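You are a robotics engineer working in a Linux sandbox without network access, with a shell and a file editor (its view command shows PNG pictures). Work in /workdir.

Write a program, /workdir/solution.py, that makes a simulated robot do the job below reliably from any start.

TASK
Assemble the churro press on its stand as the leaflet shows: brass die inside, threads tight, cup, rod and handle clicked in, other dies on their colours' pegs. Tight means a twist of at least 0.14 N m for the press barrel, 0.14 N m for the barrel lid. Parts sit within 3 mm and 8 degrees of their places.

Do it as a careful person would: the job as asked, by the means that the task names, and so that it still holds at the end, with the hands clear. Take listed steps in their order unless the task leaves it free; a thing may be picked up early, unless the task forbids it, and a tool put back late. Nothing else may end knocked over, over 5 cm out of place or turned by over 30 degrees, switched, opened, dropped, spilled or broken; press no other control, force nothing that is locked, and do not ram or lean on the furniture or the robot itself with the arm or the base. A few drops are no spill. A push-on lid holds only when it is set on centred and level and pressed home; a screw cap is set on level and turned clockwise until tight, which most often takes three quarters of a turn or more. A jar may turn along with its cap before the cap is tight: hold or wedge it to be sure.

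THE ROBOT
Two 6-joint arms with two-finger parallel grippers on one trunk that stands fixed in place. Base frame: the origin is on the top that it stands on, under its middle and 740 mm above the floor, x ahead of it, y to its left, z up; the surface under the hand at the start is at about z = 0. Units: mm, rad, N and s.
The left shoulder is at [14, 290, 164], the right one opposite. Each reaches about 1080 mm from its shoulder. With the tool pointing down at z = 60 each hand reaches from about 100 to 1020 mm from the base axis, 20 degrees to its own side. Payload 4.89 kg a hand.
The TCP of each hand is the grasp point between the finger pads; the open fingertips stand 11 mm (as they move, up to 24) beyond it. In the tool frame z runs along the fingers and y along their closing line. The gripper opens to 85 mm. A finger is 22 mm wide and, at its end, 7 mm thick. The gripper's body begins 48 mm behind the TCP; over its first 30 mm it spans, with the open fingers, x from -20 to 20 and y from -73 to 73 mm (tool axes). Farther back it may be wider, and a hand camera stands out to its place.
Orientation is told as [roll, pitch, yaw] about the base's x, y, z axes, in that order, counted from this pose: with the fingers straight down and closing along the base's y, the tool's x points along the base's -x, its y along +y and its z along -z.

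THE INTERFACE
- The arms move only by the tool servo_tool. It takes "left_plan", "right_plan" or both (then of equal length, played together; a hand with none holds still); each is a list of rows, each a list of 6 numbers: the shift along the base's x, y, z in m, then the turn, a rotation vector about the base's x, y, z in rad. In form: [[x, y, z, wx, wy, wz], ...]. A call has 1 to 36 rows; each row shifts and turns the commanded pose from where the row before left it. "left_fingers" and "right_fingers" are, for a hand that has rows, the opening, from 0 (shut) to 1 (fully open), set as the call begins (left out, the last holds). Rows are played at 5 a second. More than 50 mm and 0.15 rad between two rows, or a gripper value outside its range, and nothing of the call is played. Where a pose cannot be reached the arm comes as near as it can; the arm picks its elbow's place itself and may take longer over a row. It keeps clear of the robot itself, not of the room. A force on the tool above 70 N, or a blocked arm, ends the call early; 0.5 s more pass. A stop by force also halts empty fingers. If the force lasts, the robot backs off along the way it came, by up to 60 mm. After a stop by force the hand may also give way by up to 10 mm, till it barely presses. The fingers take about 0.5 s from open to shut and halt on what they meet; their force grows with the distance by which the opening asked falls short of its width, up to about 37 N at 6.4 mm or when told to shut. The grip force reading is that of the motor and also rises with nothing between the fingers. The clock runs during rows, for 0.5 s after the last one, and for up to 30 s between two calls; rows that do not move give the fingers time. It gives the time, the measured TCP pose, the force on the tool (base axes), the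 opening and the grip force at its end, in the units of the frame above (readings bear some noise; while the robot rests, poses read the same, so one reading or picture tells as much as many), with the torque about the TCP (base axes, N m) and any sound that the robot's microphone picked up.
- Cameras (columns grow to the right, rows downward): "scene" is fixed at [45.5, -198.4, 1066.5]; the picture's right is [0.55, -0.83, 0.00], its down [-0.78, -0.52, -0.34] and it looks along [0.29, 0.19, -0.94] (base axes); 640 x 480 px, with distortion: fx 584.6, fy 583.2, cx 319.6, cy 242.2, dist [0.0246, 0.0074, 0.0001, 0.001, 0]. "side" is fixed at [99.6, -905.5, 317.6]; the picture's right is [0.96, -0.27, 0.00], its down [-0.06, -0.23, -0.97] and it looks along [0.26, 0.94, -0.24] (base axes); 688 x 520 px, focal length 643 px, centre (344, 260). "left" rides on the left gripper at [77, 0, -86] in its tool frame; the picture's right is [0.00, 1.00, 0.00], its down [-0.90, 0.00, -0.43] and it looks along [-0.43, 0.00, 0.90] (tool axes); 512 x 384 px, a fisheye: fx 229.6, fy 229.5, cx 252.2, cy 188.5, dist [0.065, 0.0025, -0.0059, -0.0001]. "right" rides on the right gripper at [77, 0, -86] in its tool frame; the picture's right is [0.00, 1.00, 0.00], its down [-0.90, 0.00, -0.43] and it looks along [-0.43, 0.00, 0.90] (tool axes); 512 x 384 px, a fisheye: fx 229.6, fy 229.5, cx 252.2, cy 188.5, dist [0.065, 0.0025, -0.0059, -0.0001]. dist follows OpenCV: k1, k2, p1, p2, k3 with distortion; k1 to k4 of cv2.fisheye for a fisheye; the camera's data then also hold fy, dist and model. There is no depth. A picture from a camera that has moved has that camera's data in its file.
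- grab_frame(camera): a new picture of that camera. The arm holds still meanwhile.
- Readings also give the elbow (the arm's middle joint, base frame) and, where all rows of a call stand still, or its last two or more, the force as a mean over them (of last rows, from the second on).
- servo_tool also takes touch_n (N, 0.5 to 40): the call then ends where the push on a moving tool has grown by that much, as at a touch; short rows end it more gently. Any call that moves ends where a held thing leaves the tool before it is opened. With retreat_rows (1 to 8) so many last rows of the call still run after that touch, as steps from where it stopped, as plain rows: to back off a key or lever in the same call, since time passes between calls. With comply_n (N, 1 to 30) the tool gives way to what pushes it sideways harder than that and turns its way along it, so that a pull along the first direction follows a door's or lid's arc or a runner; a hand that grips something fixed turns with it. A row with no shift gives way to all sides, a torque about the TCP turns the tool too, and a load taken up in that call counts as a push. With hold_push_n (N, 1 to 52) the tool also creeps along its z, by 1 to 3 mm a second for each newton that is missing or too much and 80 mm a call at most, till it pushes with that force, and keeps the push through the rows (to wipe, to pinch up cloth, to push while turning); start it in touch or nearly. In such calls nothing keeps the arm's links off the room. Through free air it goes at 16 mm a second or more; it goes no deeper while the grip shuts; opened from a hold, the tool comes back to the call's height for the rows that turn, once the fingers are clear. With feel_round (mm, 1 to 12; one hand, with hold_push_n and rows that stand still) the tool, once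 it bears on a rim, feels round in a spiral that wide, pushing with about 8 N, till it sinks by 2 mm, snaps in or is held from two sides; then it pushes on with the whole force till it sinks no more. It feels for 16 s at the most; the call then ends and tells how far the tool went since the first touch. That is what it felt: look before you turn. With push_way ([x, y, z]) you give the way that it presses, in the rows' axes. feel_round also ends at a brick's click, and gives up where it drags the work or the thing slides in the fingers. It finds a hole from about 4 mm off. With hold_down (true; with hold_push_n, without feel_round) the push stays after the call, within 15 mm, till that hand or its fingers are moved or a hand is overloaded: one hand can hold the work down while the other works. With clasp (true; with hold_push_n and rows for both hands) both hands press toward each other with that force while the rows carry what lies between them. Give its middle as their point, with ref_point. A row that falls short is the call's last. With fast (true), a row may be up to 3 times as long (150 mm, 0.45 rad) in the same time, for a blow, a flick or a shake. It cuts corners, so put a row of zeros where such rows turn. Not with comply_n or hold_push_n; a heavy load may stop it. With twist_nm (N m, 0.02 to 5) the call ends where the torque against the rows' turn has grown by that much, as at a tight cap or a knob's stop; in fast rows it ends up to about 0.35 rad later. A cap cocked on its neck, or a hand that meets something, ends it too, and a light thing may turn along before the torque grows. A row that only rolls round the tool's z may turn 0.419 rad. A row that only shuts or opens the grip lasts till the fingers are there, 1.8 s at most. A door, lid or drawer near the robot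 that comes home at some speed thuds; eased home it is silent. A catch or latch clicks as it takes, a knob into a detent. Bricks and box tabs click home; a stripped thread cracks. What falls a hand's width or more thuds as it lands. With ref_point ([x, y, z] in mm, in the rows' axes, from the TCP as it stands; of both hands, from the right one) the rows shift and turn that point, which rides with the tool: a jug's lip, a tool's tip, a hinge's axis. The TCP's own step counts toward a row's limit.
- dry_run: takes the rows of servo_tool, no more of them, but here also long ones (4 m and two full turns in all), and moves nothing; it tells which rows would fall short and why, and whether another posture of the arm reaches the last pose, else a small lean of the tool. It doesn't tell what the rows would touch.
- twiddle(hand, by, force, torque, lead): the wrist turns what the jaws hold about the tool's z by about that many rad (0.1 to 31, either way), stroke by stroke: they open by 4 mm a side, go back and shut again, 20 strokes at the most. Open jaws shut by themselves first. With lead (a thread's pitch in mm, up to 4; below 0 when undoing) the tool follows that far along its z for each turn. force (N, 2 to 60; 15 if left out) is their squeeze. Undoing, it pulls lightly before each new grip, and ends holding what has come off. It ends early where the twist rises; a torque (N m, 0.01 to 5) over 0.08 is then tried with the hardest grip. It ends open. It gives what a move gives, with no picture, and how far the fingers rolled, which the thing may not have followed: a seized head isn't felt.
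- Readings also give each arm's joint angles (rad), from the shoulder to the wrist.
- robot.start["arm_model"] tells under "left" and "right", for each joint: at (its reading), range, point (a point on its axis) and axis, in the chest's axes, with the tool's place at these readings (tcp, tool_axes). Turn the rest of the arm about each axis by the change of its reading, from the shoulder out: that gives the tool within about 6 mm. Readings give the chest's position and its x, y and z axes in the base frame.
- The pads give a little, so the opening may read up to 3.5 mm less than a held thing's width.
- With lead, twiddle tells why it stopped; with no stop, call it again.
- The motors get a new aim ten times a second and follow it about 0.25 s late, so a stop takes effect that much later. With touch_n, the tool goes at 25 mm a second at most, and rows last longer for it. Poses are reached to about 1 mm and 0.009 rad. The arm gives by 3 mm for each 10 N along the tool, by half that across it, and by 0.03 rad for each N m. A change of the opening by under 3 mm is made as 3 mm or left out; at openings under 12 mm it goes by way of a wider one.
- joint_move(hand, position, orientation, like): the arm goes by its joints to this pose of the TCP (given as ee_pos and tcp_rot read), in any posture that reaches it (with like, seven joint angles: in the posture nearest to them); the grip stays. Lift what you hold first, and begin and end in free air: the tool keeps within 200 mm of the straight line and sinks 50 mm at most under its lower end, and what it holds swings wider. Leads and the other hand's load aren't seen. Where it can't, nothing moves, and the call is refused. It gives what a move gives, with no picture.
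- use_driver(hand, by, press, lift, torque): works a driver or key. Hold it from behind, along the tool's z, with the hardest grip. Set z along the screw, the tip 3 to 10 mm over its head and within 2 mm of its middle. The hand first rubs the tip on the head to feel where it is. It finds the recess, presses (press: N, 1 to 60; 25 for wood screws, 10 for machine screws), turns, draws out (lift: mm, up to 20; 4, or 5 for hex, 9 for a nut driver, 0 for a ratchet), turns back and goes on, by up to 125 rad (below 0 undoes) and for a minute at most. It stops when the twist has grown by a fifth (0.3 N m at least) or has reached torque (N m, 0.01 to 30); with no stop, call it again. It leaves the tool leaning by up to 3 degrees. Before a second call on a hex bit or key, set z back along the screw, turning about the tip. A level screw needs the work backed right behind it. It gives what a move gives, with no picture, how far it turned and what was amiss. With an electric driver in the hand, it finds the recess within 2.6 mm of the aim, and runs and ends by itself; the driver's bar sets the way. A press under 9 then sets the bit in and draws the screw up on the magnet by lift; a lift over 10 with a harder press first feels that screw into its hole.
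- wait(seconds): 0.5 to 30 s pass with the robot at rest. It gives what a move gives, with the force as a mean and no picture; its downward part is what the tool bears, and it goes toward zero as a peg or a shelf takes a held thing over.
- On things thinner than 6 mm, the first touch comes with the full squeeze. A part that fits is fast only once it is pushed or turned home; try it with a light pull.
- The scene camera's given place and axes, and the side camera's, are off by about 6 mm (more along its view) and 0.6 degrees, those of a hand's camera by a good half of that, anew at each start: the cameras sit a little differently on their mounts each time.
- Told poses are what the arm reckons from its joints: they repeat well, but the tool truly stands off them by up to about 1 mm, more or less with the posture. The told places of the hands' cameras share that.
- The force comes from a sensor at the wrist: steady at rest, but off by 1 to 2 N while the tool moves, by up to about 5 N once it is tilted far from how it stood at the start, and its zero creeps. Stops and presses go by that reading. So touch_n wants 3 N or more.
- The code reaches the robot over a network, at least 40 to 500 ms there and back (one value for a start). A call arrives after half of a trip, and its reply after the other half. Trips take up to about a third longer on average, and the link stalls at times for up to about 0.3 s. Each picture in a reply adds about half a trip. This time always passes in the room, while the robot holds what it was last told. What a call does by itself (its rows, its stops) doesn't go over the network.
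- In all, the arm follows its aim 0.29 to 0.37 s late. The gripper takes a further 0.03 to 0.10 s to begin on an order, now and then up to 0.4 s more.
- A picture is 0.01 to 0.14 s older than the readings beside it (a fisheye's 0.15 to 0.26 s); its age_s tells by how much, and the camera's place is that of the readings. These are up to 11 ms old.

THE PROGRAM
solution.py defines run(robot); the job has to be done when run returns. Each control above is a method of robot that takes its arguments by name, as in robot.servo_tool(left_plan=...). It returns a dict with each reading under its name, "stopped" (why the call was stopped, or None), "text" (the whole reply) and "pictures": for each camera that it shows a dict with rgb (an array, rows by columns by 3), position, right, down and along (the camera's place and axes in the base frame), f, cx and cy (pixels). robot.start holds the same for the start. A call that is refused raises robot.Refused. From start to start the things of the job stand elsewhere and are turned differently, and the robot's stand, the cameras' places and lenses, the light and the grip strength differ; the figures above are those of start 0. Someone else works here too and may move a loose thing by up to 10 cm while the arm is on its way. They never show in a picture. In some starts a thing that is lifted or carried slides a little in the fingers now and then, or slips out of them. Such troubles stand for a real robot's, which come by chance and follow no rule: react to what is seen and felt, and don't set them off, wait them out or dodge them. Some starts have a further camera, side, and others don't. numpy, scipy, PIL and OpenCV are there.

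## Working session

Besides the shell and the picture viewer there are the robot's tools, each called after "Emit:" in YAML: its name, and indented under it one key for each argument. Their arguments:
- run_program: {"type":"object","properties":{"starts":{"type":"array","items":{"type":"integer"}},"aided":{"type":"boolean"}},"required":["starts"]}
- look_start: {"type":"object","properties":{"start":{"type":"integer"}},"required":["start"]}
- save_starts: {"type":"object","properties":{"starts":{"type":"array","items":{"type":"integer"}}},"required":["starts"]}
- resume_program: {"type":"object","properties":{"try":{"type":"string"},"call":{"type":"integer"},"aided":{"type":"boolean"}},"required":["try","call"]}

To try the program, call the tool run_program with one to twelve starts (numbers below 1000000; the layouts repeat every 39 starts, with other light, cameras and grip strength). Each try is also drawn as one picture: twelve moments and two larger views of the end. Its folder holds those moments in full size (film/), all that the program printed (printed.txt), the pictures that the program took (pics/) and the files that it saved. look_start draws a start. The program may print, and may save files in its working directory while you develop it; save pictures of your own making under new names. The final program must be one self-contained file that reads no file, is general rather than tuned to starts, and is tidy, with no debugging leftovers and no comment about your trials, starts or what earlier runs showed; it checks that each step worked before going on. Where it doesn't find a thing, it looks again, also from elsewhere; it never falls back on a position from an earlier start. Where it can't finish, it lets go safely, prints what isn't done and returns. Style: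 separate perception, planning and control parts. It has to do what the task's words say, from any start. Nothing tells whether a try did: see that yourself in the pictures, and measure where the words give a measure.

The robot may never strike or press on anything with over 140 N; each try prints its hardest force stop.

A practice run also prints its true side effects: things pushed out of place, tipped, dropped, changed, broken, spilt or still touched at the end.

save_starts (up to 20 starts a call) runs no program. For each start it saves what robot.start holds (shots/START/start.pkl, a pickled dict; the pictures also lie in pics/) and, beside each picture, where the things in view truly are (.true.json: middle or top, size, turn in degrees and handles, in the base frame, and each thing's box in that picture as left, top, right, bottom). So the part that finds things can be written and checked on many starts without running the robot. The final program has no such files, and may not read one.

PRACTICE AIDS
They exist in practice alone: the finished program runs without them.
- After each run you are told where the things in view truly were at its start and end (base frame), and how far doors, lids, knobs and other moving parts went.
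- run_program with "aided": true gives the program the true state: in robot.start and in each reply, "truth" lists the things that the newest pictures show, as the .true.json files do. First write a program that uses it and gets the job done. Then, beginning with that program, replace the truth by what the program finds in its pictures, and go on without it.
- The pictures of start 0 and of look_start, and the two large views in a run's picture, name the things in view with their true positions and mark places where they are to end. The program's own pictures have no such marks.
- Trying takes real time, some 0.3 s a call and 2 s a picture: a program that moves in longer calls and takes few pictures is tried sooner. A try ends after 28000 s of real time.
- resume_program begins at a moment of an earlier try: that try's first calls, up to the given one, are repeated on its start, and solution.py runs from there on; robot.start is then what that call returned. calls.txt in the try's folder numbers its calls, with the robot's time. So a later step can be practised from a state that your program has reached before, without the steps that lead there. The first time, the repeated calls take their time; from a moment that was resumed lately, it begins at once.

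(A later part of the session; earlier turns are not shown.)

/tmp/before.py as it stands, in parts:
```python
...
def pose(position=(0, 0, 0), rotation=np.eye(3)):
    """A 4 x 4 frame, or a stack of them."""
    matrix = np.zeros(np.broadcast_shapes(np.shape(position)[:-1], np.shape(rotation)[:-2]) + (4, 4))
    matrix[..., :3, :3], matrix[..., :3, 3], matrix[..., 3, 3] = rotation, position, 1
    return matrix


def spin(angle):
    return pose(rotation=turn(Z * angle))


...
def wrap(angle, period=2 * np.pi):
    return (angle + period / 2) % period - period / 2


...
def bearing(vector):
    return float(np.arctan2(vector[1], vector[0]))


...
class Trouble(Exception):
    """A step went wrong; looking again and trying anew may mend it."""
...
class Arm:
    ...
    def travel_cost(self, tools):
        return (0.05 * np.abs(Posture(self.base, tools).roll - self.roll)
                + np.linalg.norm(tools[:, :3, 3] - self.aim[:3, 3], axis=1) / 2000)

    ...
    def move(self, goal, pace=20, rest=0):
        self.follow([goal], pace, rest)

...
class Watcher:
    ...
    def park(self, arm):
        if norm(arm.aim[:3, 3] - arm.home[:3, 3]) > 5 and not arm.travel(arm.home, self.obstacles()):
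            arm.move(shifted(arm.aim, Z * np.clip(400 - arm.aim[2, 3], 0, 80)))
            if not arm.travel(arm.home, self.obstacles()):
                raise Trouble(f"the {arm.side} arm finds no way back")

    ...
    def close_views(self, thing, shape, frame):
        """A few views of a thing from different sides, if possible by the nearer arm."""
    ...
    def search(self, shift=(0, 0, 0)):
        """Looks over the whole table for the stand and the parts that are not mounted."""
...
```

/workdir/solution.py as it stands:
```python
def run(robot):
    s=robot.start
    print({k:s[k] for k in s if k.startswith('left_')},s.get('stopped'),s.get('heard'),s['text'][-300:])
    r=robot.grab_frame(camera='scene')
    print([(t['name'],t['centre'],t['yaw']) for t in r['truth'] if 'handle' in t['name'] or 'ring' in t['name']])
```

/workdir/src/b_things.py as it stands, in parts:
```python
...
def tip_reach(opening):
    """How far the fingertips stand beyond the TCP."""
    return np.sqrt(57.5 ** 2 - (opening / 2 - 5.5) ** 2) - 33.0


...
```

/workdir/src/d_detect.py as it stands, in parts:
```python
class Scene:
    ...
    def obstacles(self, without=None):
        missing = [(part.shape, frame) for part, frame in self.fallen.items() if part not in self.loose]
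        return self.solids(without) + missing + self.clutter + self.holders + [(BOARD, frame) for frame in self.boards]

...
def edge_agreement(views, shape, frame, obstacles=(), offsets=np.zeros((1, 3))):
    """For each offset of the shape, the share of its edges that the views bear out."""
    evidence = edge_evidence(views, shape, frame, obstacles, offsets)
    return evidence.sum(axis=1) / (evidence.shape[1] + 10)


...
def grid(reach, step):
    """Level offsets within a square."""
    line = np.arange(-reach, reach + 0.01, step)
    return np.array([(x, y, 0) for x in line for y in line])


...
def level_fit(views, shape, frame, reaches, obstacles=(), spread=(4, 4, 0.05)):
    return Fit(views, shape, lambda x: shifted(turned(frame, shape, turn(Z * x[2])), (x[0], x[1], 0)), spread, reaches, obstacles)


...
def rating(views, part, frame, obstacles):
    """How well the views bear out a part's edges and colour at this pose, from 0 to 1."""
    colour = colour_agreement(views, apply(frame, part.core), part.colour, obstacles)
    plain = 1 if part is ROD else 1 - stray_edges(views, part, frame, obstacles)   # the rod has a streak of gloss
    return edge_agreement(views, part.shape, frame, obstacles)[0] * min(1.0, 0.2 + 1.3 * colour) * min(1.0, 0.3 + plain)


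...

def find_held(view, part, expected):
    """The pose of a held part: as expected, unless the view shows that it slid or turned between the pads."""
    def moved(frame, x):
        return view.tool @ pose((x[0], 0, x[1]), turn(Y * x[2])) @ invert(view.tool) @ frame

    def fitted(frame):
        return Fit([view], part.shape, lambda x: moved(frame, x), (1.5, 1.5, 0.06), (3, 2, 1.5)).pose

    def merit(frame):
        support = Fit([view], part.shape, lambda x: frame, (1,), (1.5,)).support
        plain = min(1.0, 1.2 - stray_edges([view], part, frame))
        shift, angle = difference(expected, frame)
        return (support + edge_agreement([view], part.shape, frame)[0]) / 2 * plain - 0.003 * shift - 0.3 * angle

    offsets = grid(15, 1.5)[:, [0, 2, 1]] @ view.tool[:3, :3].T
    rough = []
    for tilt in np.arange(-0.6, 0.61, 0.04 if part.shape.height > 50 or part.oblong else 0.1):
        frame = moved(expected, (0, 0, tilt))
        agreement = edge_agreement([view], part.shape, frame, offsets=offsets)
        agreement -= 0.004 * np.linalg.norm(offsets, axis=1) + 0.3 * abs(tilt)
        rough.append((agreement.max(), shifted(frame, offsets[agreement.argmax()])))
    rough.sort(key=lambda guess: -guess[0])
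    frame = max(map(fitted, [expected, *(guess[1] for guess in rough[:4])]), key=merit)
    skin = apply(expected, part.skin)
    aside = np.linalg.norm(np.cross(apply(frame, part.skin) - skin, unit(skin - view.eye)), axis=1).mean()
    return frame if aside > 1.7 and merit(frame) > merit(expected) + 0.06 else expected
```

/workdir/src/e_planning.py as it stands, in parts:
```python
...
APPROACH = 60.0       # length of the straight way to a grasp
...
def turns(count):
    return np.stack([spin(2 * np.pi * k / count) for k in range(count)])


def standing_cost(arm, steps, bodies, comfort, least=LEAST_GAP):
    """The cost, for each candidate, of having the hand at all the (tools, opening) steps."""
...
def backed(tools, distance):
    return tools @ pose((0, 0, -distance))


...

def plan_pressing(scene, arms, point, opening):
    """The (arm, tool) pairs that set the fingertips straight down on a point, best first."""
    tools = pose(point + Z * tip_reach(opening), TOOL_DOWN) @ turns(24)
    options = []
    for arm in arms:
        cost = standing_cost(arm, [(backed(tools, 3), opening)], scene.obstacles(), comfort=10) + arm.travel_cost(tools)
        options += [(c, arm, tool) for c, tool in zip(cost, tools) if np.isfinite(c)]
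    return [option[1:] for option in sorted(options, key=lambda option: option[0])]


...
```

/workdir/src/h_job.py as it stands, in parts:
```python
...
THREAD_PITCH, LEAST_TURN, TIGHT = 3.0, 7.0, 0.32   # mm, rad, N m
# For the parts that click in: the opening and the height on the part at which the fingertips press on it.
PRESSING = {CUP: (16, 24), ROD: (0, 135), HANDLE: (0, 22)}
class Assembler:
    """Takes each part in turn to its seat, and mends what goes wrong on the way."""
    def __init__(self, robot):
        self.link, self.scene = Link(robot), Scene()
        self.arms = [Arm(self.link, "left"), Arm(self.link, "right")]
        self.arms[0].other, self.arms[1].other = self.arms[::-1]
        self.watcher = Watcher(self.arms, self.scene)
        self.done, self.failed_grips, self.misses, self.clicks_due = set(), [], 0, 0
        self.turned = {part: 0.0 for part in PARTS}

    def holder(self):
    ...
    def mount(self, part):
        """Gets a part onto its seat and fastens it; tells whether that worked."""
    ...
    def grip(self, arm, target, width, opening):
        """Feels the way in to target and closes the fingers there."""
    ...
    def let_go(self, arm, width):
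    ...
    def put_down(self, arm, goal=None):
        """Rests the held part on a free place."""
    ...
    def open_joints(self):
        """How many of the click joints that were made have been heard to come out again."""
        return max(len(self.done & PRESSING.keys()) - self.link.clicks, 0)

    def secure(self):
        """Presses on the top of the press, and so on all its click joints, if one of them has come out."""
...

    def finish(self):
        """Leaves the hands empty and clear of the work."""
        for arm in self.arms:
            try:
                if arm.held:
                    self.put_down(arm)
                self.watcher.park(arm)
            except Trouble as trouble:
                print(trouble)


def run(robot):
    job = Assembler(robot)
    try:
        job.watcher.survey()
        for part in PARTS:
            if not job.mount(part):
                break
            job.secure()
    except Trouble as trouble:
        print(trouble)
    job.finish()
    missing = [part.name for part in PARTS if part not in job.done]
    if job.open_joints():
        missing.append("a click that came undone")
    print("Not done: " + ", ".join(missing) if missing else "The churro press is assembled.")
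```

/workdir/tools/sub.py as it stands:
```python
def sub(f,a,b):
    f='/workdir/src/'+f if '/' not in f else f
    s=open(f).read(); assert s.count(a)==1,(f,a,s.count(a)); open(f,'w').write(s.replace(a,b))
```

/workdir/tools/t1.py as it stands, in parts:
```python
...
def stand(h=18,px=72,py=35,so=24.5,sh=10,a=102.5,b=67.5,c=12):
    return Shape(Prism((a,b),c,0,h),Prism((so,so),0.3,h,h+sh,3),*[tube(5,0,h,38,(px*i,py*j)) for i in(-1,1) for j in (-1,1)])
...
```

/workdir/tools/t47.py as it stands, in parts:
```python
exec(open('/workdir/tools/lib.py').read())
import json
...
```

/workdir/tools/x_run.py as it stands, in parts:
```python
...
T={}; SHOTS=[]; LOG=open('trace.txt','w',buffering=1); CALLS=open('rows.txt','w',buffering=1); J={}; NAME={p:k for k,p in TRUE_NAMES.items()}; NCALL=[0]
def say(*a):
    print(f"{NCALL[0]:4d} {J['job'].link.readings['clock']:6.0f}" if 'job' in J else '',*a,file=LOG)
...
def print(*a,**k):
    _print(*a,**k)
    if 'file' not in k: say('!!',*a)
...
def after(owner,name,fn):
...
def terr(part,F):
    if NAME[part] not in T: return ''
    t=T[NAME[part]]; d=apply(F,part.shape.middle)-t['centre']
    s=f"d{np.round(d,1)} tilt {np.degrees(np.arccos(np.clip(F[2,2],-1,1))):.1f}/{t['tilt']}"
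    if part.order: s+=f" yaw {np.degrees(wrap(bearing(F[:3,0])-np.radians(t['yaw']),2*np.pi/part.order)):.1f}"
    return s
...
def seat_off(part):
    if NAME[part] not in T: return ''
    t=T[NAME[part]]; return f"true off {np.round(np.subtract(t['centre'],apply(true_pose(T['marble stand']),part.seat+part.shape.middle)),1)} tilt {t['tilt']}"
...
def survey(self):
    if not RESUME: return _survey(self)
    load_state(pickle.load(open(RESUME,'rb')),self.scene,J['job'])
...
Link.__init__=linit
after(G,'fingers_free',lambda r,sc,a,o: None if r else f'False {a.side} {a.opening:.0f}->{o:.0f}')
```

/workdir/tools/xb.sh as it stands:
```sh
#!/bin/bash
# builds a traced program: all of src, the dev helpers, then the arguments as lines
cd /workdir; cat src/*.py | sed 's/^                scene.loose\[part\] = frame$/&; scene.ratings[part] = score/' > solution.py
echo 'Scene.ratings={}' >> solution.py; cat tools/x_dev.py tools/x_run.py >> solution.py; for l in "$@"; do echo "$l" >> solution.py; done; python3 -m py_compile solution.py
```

```bash
cd /workdir; python3 - <<'E'
import sys; sys.path.insert(0,'/workdir/tools')
from sub import sub
sub('d_detect.py','''def find_held(view, part, expected):''','''def find_handle(views, seat):
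    """The pose of the mounted handle, which turns freely about its seat, or None."""
    def merit(frame):
        return edge_agreement(views, HANDLE.shape, frame, offsets=grid(2, 2)).max()

    rough = max((seat @ spin(angle) for angle in np.radians(np.arange(-90, 90, 2))), key=merit)
    fit = level_fit(views, HANDLE.shape, rough, (3, 2, 1.5), spread=(1.5, 1.5, 0.03))
    return fit.pose if rating(views, HANDLE, fit.pose, ()) > 0.3 else None


def find_held(view, part, expected):''')
sub('e_planning.py','''def plan_pressing(scene, arms, point, opening):
    """The (arm, tool) pairs that set the fingertips straight down on a point, best first."""
    tools = pose(point + Z * tip_reach(opening), TOOL_DOWN) @ turns(24)
    options = []
    for arm in arms:
        cost = standing_cost(arm, [(backed(tools, 3), opening)], scene.obstacles(), comfort=10) + arm.travel_cost(tools)
        options += [(c, arm, tool) for c, tool in zip(cost, tools) if np.isfinite(c)]
    return [option[1:] for option in sorted(options, key=lambda option: option[0])]
''','''def best_hands(arms, tools, steps, bodies):
    """The (arm, tool) pairs for which the hand can stand at all the steps, best first."""
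    options = []
    for arm in arms:
        cost = standing_cost(arm, steps, bodies, comfort=10) + arm.travel_cost(tools)
        options += [(c, arm, tool) for c, tool in zip(cost, tools) if np.isfinite(c)]
    return [option[1:] for option in sorted(options, key=lambda option: option[0])]


def plan_pressing(scene, arms, point, opening):
    """The (arm, tool) pairs that set the fingertips straight down on a point."""
    tools = pose(point + Z * tip_reach(opening), TOOL_DOWN) @ turns(24)
    return best_hands(arms, tools, [(backed(tools, 3), opening)], scene.obstacles())


def plan_straightening(scene, arms, frame, angle, opening):
    """The (arm, tool) pairs that hold the mounted handle from above and can turn it back by angle."""
    tools = frame @ turns(2) @ pose(Z * (6 + tip_reach(opening)), TOOL_DOWN)
    steps = [(backed(tools @ spin(share * angle), back), opening) for share in (0, 0.5, 1) for back in (0, APPROACH)]
    return best_hands(arms, tools, steps, scene.obstacles(without=HANDLE))
''')
sub('h_job.py','''    def finish(self):''','''    def straighten(self):
        """Checks that the handle still lies along the stand, and turns it back if it does not."""
        scene, width = self.scene, HANDLE.bands[0][0]
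        seat = scene.stand @ pose(HANDLE.seat)
        for _ in range(3):
            frame = find_handle(self.watcher.close_views(HANDLE, HANDLE.shape, seat), seat)
            if frame is None:
                raise Trouble("the handle is not to be seen on its rod")
            angle = wrap(bearing(frame[:3, 0]) - bearing(seat[:3, 0]), np.pi)
            if abs(angle) < ASKEW:
                return
            for arm, tool in plan_straightening(scene, self.arms, frame, angle, width + 20):
                if self.watcher.go(arm, backed(tool, APPROACH), width + 20, then=[tool, tool @ spin(angle)]):
                    self.grip(arm, tool, width, width + 20)
                    arm.move(arm.aim @ spin(angle), rest=2)
                    self.let_go(arm, width)
                    self.secure()
                    break
        raise Trouble("the handle stays askew")

    def finish(self):''')
sub('h_job.py','''# For the parts that click in''','''ASKEW = 0.06   # rad; a handle that is turned further than this is straightened
# For the parts that click in''')
sub('h_job.py','''            job.secure()
    except Trouble as trouble:''','''            job.secure()
        else:
            job.straighten()
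    except Trouble as trouble:''')
sub('/workdir/tools/x_run.py',"after(G,'fingers_free'","after(G,'find_handle',lambda r,v,s: f'{len(v)} views '+('None' if r is None else f'{rating(v,HANDLE,r,()):.2f} turn {np.degrees(wrap(bearing(r[:3,0])-bearing(s[:3,0]),np.pi)):.1f} '+terr(HANDLE,r)))\nafter(G,'fingers_free'")
E
tail -22 src/h_job.py
```

```text
                self.watcher.park(arm)
            except Trouble as trouble:
                print(trouble)


def run(robot):
    job = Assembler(robot)
    try:
        job.watcher.survey()
        for part in PARTS:
            if not job.mount(part):
                break
            job.secure()
        else:
            job.straighten()
    except Trouble as trouble:
        print(trouble)
    job.finish()
    missing = [part.name for part in PARTS if part not in job.done]
    if job.open_joints():
        missing.append("a click that came undone")
    print("Not done: " + ", ".join(missing) if missing else "The churro press is assembled.")
```

```bash
cd /workdir; python3 - <<'E'
import re
p='/workdir/src/h_job.py'; s=open(p).read()
a=s.index('    def straighten(self):')
s=s[:a]+'''    def straighten(self):
        """Checks that the handle still lies along the stand, and turns it back if it does not."""
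        seat = self.scene.stand @ pose(HANDLE.seat)
        for _ in range(4):
            try:
                frame = find_handle(self.watcher.close_views(HANDLE, HANDLE.shape, seat), seat)
                if frame is None:
                    self.watcher.search()
                    seat = self.scene.stand @ pose(HANDLE.seat)
                    raise Trouble("it is not to be seen on its rod")
                angle = wrap(bearing(frame[:3, 0]) - bearing(seat[:3, 0]), np.pi)
                self.is_straight = abs(angle) < ASKEW
                if self.is_straight:
                    return
                self.turn_handle(frame, angle)
            except Trouble as trouble:
                print(f"{HANDLE.name}: {trouble}")

    def turn_handle(self, frame, angle):
        width = HANDLE.bands[0][0]
        for arm, tool in plan_straightening(self.scene, self.arms, frame, angle, width + 20):
            if self.watcher.go(arm, backed(tool, APPROACH), width + 20, then=[tool, tool @ spin(angle)]):
                break
        else:
            raise Trouble("there is no way to turn it")
        self.grip(arm, tool, width, width + 20)
        arm.move(arm.aim @ spin(angle), rest=2)
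        self.let_go(arm, width)
        self.secure()

    def finish(self):
        """Leaves the hands empty and clear of the work."""
        for arm in self.arms:
            try:
                if arm.held:
                    self.put_down(arm)
                self.watcher.park(arm)
            except Trouble as trouble:
                print(trouble)

    def shortcomings(self):
        missing = [part.name for part in PARTS if part not in self.done]
        if self.open_joints():
            missing.append("a click that came undone")
        if not missing and not self.is_straight:
            missing.append("setting the handle along the stand")
        return missing


def run(robot):
    job = Assembler(robot)
    try:
        job.watcher.survey()
        for part in PARTS:
            if not job.mount(part):
                break
            job.secure()
        else:
            job.straighten()
    except Trouble as trouble:
        print(trouble)
    job.finish()
    missing = job.shortcomings()
    print("Not done: " + ", ".join(missing) if missing else "The churro press is assembled.")
'''
s=s.replace('''        self.turned = {part: 0.0 for part in PARTS}
''','''        self.turned, self.is_straight = {part: 0.0 for part in PARTS}, False
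''')
open(p,'w').write(s)
E
cat > tools/x_turn.py <<'E'

def run(robot):
    job=Assembler(robot); job.watcher.survey(); red=PARTS[-1]; sc=job.scene; J['part']=HANDLE
    sc.loose.pop(red,None); sc.mounted[red]=red.seat; job.done.add(red)
    for a in job.arms: a.aim=a.tool
    seat=sc.stand@pose(HANDLE.seat)
    for ang in (0,0.1,-0.6,1.4):
        if ang: job.turn_handle(seat,ang)
        job.straighten(); say('straight',job.is_straight,job.shortcomings(),seat_off(HANDLE),T['cross handle']['yaw'],T['marble stand']['yaw'])
    job.finish()
E
tail -1 runs/039_start53/calls.txt; tools/xb.sh "RESUME='/workdir/runs/039_start53/state_red.pkl'"; cat tools/x_turn.py >> solution.py
```

```text
622 1088.0 s servo_tool
```

```bash
cd /workdir && ls && wc -l src/*.py && tail -60 solution.py && diff -r old/src_041 src | head -400
```

```text
__pycache__
old
pics
runs
shots
solution.py
src
start0
tools
view
   267 src/a_geometry.py
   108 src/b_things.py
   189 src/c_camera.py
   482 src/d_detect.py
   434 src/e_planning.py
   224 src/f_control.py
   191 src/g_look.py
   374 src/h_job.py
  2269 total
after(Assembler,'screw',lambda r,j,p: seat_off(p))
after(Assembler,'press',lambda r,j,p: f'{r} {p.name} '+seat_off(p))
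after(Arm,'touch',lambda r,a,*b,**k: f"{r} {st(a)}" if r or a.held else None)
after(Arm,'push_home',lambda r,a,*b,**k: f"{a.link.clicks} {st(a)}")
after(Arm,'twist_about',lambda r,a,p,ang,*b,**k: f"{r} {ang:.2f} roll {a.roll:.2f} z {a.tool[2,3]:.1f} {st(a)}")
after(Arm,'tighten',lambda r,a,*b,**k: f"{r} roll {a.roll:.2f} {st(a)}")
after(Arm,'travel',lambda r,a,goal,*b,**k: None if r else f"no route {a.side} {np.round(a.aim[:3,3])} -> {np.round(goal[:3,3])}")
_init=Assembler.__init__
def init(self,robot): _init(self,robot); J['job']=self; take_truth(robot.start.get('truth'))
Assembler.__init__=init
def dump_state(job):
    sc=job.scene; n=lambda d:{k.name:v for k,v in d.items()}
    pickle.dump(dict(call=NCALL[0],basin=[f for s,f in sc.fixtures if s is BASIN],holders=[f for _,f in sc.holders],stand=sc.stand,boards=sc.boards,leaflet=sc.fixtures[1][1] if len(sc.fixtures)>1 else None,areas=[vars(sc.clutter[0][0]),vars(sc.beyond)],loose=n(sc.loose),mounted=n(sc.mounted),tumbled=[p.name for p in sc.tumbled],done=[p.name for p in job.done],mounts=[a.mount for a in job.arms],aims=[a.aim for a in job.arms],T=T),open(f"state_{short(J['part'])}.pkl",'wb'))
_mount=Assembler.mount
def mount(self,part):
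    if part in self.done and RESUME: return True
    J['part']=part; dump_state(self); say('=====',part.name,f'cpu {time.process_time():.0f}'); r=_mount(self,part)
    if part.name==os.environ.get('STOP',STOP): raise Trouble('stop for today')
    return r
Assembler.mount=mount
STOP=RESUME=None
_survey=Watcher.survey
def survey(self):
    if not RESUME: return _survey(self)
    load_state(pickle.load(open(RESUME,'rb')),self.scene,J['job'])
Watcher.survey=survey

_routes=Router.routes
def routes(self):
    t=time.process_time()
    for legs in _routes(self):
        if time.process_time()-t>0.5 or self.care<1: say('   route',sys._getframe(1).f_code.co_name,'care',self.care,f'{time.process_time()-t:.1f}s',[np.round(l[-1][:3,3]).astype(int).tolist() for l in legs])
        yield legs
Router.routes=routes
after(Assembler,'note_losses',lambda r,j: None)
_locate=Watcher.locate
def locate(self,part):
    try: return _locate(self,part)
    finally:
        t=T.get(NAME[part])
        if t and part in self.scene.tumbled: say('   truly',t['centre'],'yaw',t['yaw'],'tilt',t['tilt'])
Watcher.locate=locate
_linit=Link.__init__
def linit(self,robot):
    _linit(self,robot)
    if RESUME: self.readings['pictures']={s:dict(position=[0,0,0],right=X,down=Y,along=Z) for s in('left','right')}
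Link.__init__=linit
after(G,'find_handle',lambda r,v,s: f'{len(v)} views '+('None' if r is None else f'{rating(v,HANDLE,r,()):.2f} turn {np.degrees(wrap(bearing(r[:3,0])-bearing(s[:3,0]),np.pi)):.1f} '+terr(HANDLE,r)))
after(G,'fingers_free',lambda r,sc,a,o: None if r else f'False {a.side} {a.opening:.0f}->{o:.0f}')
RESUME='/workdir/runs/039_start53/state_red.pkl'

def run(robot):
    job=Assembler(robot); job.watcher.survey(); red=PARTS[-1]; sc=job.scene; J['part']=HANDLE
    sc.loose.pop(red,None); sc.mounted[red]=red.seat; job.done.add(red)
    for a in job.arms: a.aim=a.tool
    seat=sc.stand@pose(HANDLE.seat)
    for ang in (0,0.1,-0.6,1.4):
        if ang: job.turn_handle(seat,ang)
        job.straighten(); say('straight',job.is_straight,job.shortcomings(),seat_off(HANDLE),T['cross handle']['yaw'],T['marble stand']['yaw'])
    job.finish()
diff -r old/src_041/b_things.py src/b_things.py
16a17,18
> BASIN_WALL = Shape(Prism((145, 110), 15, 0, 57), Prism((148, 113), 18, 57, 60, wall=5.5))
> BASIN = Shape(Prism((149, 114), 18, 0, 61), Prism((130, 100), 20, 0, 85))   # with the washing in it
diff -r old/src_041/d_detect.py src/d_detect.py
248c248
<     """What is big, and neither table, board, stand nor leaflet."""
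---
>     """The cells of what is big, and neither table, board nor a known body."""
253c253,268
<     return Area(chart, ndimage.binary_dilation(ndimage.binary_opening(filled, np.ones((21, 21))), iterations=3), 115)
---
>     return ndimage.binary_dilation(ndimage.binary_opening(filled, np.ones((21, 21))), iterations=3)
> 
> 
> def find_basin(views, chart, clutter):
>     """The body of the washing basin, if that is what the biggest piece of clutter turns out to be."""
>     if not clutter.any():
>         return []
>     labels = ndimage.label(clutter)[0]
>     middle = chart.points[labels == np.bincount(labels[clutter]).argmax()].mean(axis=0)
>     near, offsets, best = sorted(views, key=lambda view: norm(view.eye - middle))[:4], grid(48, 3), (-1, None)
>     for yaw in np.arange(-0.1, 0.101, 0.02):
>         frame = pose(middle, turn(Z * (np.pi / 2 + yaw)))
>         agreement = edge_agreement(near, BASIN_WALL, frame, offsets=offsets)
>         best = max(best, (agreement.max(), shifted(frame, offsets[agreement.argmax()])), key=lambda pair: pair[0])
>     fit = level_fit(near, BASIN_WALL, best[1], (4, 3, 2))
>     return [(BASIN, fit.pose)] if fit.support > 0.55 else []
257c272
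<     """Enters the table, the leaflet, the boards and the clutter in the scene."""
---
>     """Enters the table, the leaflet, the boards, the basin and any other clutter in the scene."""
263c278,279
<     scene.clutter = [(find_clutter(chart, scene, table), pose())]
---
>     scene.fixtures += find_basin(views, chart, find_clutter(chart, scene, table))
>     scene.clutter = [(Area(chart, find_clutter(chart, scene, table), 115), pose())]
428a445,454
> 
> 
> def find_handle(views, seat):
>     """The pose of the mounted handle, which turns freely about its seat, or None."""
>     def merit(frame):
>         return edge_agreement(views, HANDLE.shape, frame, offsets=grid(2, 2)).max()
> 
>     rough = max((seat @ spin(angle) for angle in np.radians(np.arange(-90, 90, 2))), key=merit)
>     fit = level_fit(views, HANDLE.shape, rough, (3, 2, 1.5), spread=(1.5, 1.5, 0.03))
>     return fit.pose if rating(views, HANDLE, fit.pose, ()) > 0.3 else None
diff -r old/src_041/e_planning.py src/e_planning.py
391,393c391,392
< def plan_pressing(scene, arms, point, opening):
<     """The (arm, tool) pairs that set the fingertips straight down on a point, best first."""
<     tools = pose(point + Z * tip_reach(opening), TOOL_DOWN) @ turns(24)
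---
> def best_hands(arms, tools, steps, bodies):
>     """The (arm, tool) pairs for which the hand can stand at all the steps, best first."""
396c395
<         cost = standing_cost(arm, [(backed(tools, 3), opening)], scene.obstacles(), comfort=10) + arm.travel_cost(tools)
---
>         cost = standing_cost(arm, steps, bodies, comfort=10) + arm.travel_cost(tools)
398a398,410
> 
> 
> def plan_pressing(scene, arms, point, opening):
>     """The (arm, tool) pairs that set the fingertips straight down on a point."""
>     tools = pose(point + Z * tip_reach(opening), TOOL_DOWN) @ turns(24)
>     return best_hands(arms, tools, [(backed(tools, 3), opening)], scene.obstacles())
> 
> 
> def plan_straightening(scene, arms, frame, angle, opening):
>     """The (arm, tool) pairs that hold the mounted handle from above and can turn it back by angle."""
>     tools = frame @ turns(2) @ pose(Z * (6 + tip_reach(opening)), TOOL_DOWN)
>     steps = [(backed(tools @ spin(share * angle), back), opening) for share in (0, 0.5, 1) for back in (0, APPROACH)]
>     return best_hands(arms, tools, steps, scene.obstacles(without=HANDLE))
diff -r old/src_041/h_job.py src/h_job.py
8a9
> ASKEW = 0.06   # rad; a handle that is turned further than this is straightened
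22c23
<         self.turned = {part: 0.0 for part in PARTS}
---
>         self.turned, self.is_straight = {part: 0.0 for part in PARTS}, False
309a311,340
>     def straighten(self):
>         """Checks that the handle still lies along the stand, and turns it back if it does not."""
>         seat = self.scene.stand @ pose(HANDLE.seat)
>         for _ in range(4):
>             try:
>                 frame = find_handle(self.watcher.close_views(HANDLE, HANDLE.shape, seat), seat)
>                 if frame is None:
>                     self.watcher.search()
>                     seat = self.scene.stand @ pose(HANDLE.seat)
>                     raise Trouble("it is not to be seen on its rod")
>                 angle = wrap(bearing(frame[:3, 0]) - bearing(seat[:3, 0]), np.pi)
>                 self.is_straight = abs(angle) < ASKEW
>                 if self.is_straight:
>                     return
>                 self.turn_handle(frame, angle)
>             except Trouble as trouble:
>                 print(f"{HANDLE.name}: {trouble}")
> 
>     def turn_handle(self, frame, angle):
>         width = HANDLE.bands[0][0]
>         for arm, tool in plan_straightening(self.scene, self.arms, frame, angle, width + 20):
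>             if self.watcher.go(arm, backed(tool, APPROACH), width + 20, then=[tool, tool @ spin(angle)]):
>                 break
>         else:
>             raise Trouble("there is no way to turn it")
>         self.grip(arm, tool, width, width + 20)
>         arm.move(arm.aim @ spin(angle), rest=2)
>         self.let_go(arm, width)
>         self.secure()
> 
319a351,358
>     def shortcomings(self):
>         missing = [part.name for part in PARTS if part not in self.done]
>         if self.open_joints():
>             missing.append("a click that came undone")
>         if not missing and not self.is_straight:
>             missing.append("setting the handle along the stand")
>         return missing
> 
328a368,369
>         else:
>             job.straighten()
332,334c373
<     missing = [part.name for part in PARTS if part not in job.done]
<     if job.open_joints():
<         missing.append("a click that came undone")
---
>     missing = job.shortcomings()
```

Emit:
resume_program:
  try: "039_start53"
  call: 622
  aided: true

```text
start 53: the program ran to its end; ended at 1289 s after 129 calls; force stops 0; side effects: none; picture: runs/048_start53/film.png
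truly, at the start (base frame, mm): marble stand middle [229.0, -78.0, 19.0], turned -10.0 degrees; red churro die middle [79.0, 184.0, 7.0], turned -46.0 degrees; green churro die middle [359.0, 200.0, 15.0], turned 38.0 degrees; blue churro die middle [279.0, 364.0, 15.0], turned -129.0 degrees; black churro die middle [325.0, 295.0, 15.0], turned -90.0 degrees; brass churro die middle [276.0, 163.0, 14.0], turned 77.0 degrees; piston middle [303.0, -326.0, 21.0], turned 134.0 degrees; buffer ring middle [276.0, -459.0, 16.0], turned 171.0 degrees; nozzle cup middle [425.0, 305.0, 23.0], turned -90.0 degrees; press barrel middle [464.0, -258.0, 33.0], turned 94.0 degrees; piston rod middle [408.0, -445.0, 76.0], turned -92.0 degrees; barrel lid middle [297.0, -234.0, 14.0], turned 94.0 degrees; cross handle middle [222.0, -398.0, 19.0], turned 94.0 degrees; churro press leaflet middle [624.0, -43.0, 133.0], turned -89.0 degrees; churro press board middle [316.0, -366.0, 10.0], turned -92.0 degrees
truly, at the end (base frame, mm): marble stand middle [229.0, -79.0, 19.0], turned -10.0 degrees; red churro die middle [164.0, -32.0, 26.0], turned 49.0 degrees; green churro die middle [152.0, -99.0, 26.0], turned 0.0 degrees; blue churro die middle [305.0, -58.0, 26.0], turned -19.0 degrees; black churro die middle [294.0, -125.0, 26.0], turned -100.0 degrees; brass churro die middle [229.0, -78.0, 50.0], turned 67.0 degrees; piston middle [228.0, -79.0, 70.0], turned -176.0 degrees; buffer ring middle [229.0, -79.0, 164.0], turned -94.0 degrees; nozzle cup middle [229.0, -78.0, 34.0], turned 169.0 degrees; press barrel middle [229.0, -78.0, 94.0], turned -67.0 degrees; piston rod middle [228.0, -79.0, 139.0], turned -25.0 degrees; barrel lid middle [229.0, -78.0, 148.0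], turned 113.0 degrees; cross handle middle [228.0, -79.0, 207.0], turned -10.0 degrees; yellow t-shirt middle [617.0, 375.0, 36.0], its own corners (two of the hem, then the upper outer ends) [[538.0, 373.0, 5.0], [610.0, 380.0, 5.0], [663.0, 276.0, 5.0], [565.0, 454.0, 5.0]], the middle of its top edge [700.0, 351.0, 9.0], 20% lying open; churro press board middle [316.0, -366.0, 10.0], turned -92.0 degrees; washing basin middle [614.0, 366.0, 30.0], turned -92.0 degrees
truly, parts that move: brown carton back bottom flap turns from 90 (shut) to 0 (open) degrees: 0 at the start, 0 to 0 on the way, 0 at the end
```

```bash
cd /workdir && ls runs | tail -5 && cat runs/048_start53/trace.txt | cut -c1-260; cat runs/048_start53/printed.txt | tail
```

```text
044_start31
045_start31
046_start31
047_start31
048_start53
 585   1090 MOVED red churro die [79.0, 184.0, 7.0] [164.0, -32.0, 26.0]
 591   1100 find_handle 2 views 0.65 turn 0.0 d[ 0.4 -0.1  0. ] tilt 0.0/0 yaw -0.3 
 591   1100 straight True [] true off [0. 0. 0.] tilt 0 -10.0 -10.0
 599   1114 grip right F[0.2 0.7 0.1] tw 0.02 w 24.1 off [-0.2 -0.3  0.4] 
 611   1130 find_handle 2 views 0.66 turn -5.4 d[ 0.3 -0.   0. ] tilt 0.0/0 yaw 0.3 
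 619   1144 grip right F[-0.1  0.6 -0.2] tw 0.01 w 24.1 off [ 0.2  0.6 -0.6] 
 631   1160 find_handle 2 views 0.70 turn -0.2 d[-0.3  0.4  0. ] tilt 0.0/0 yaw -0.5 
 631   1160 straight True [] true off [1. 0. 0.] tilt 0 -10.0 -10.0
 639   1173 grip right F[-0.2  0.1  0.9] tw -0.02 w 24.1 off [-0.6 -0.  -0.1] 
 651   1190 find_handle 2 views 0.66 turn 34.6 d[-0.2 -0.3  0. ] tilt 0.0/0 yaw 0.3 
 659   1204 grip right F[-0.3 -0.4  0. ] tw -0.02 w 24.1 off [-0.1 -0.3  0. ] 
 671   1220 find_handle 2 views 0.69 turn -0.3 d[-0.6 -0.2  0. ] tilt 0.0/0 yaw -0.6 
 671   1220 straight True [] true off [1. 0. 0.] tilt 0 -10.0 -10.0
 679   1234 grip right F[ 0.1  0.1 -0.2] tw 0.01 w 24.1 off [ 0.1  0.4 -0.5] 
 691   1252 find_handle 2 views 0.68 turn -80.0 d[0.5 0.1 0. ] tilt 0.0/0 yaw -0.3 
 699   1266 grip right F[-0.4 -0.5  0. ] tw -0.01 w 24.1 off [-0.6 -0.5 -0.1] 
 711   1284 find_handle 2 views 0.70 turn 0.3 d[ 0.3 -0.1  0. ] tilt 0.0/0 yaw 0.0 
 711   1284 straight True [] true off [-1.  0.  0.] tilt 0 -10.0 -10.0
```

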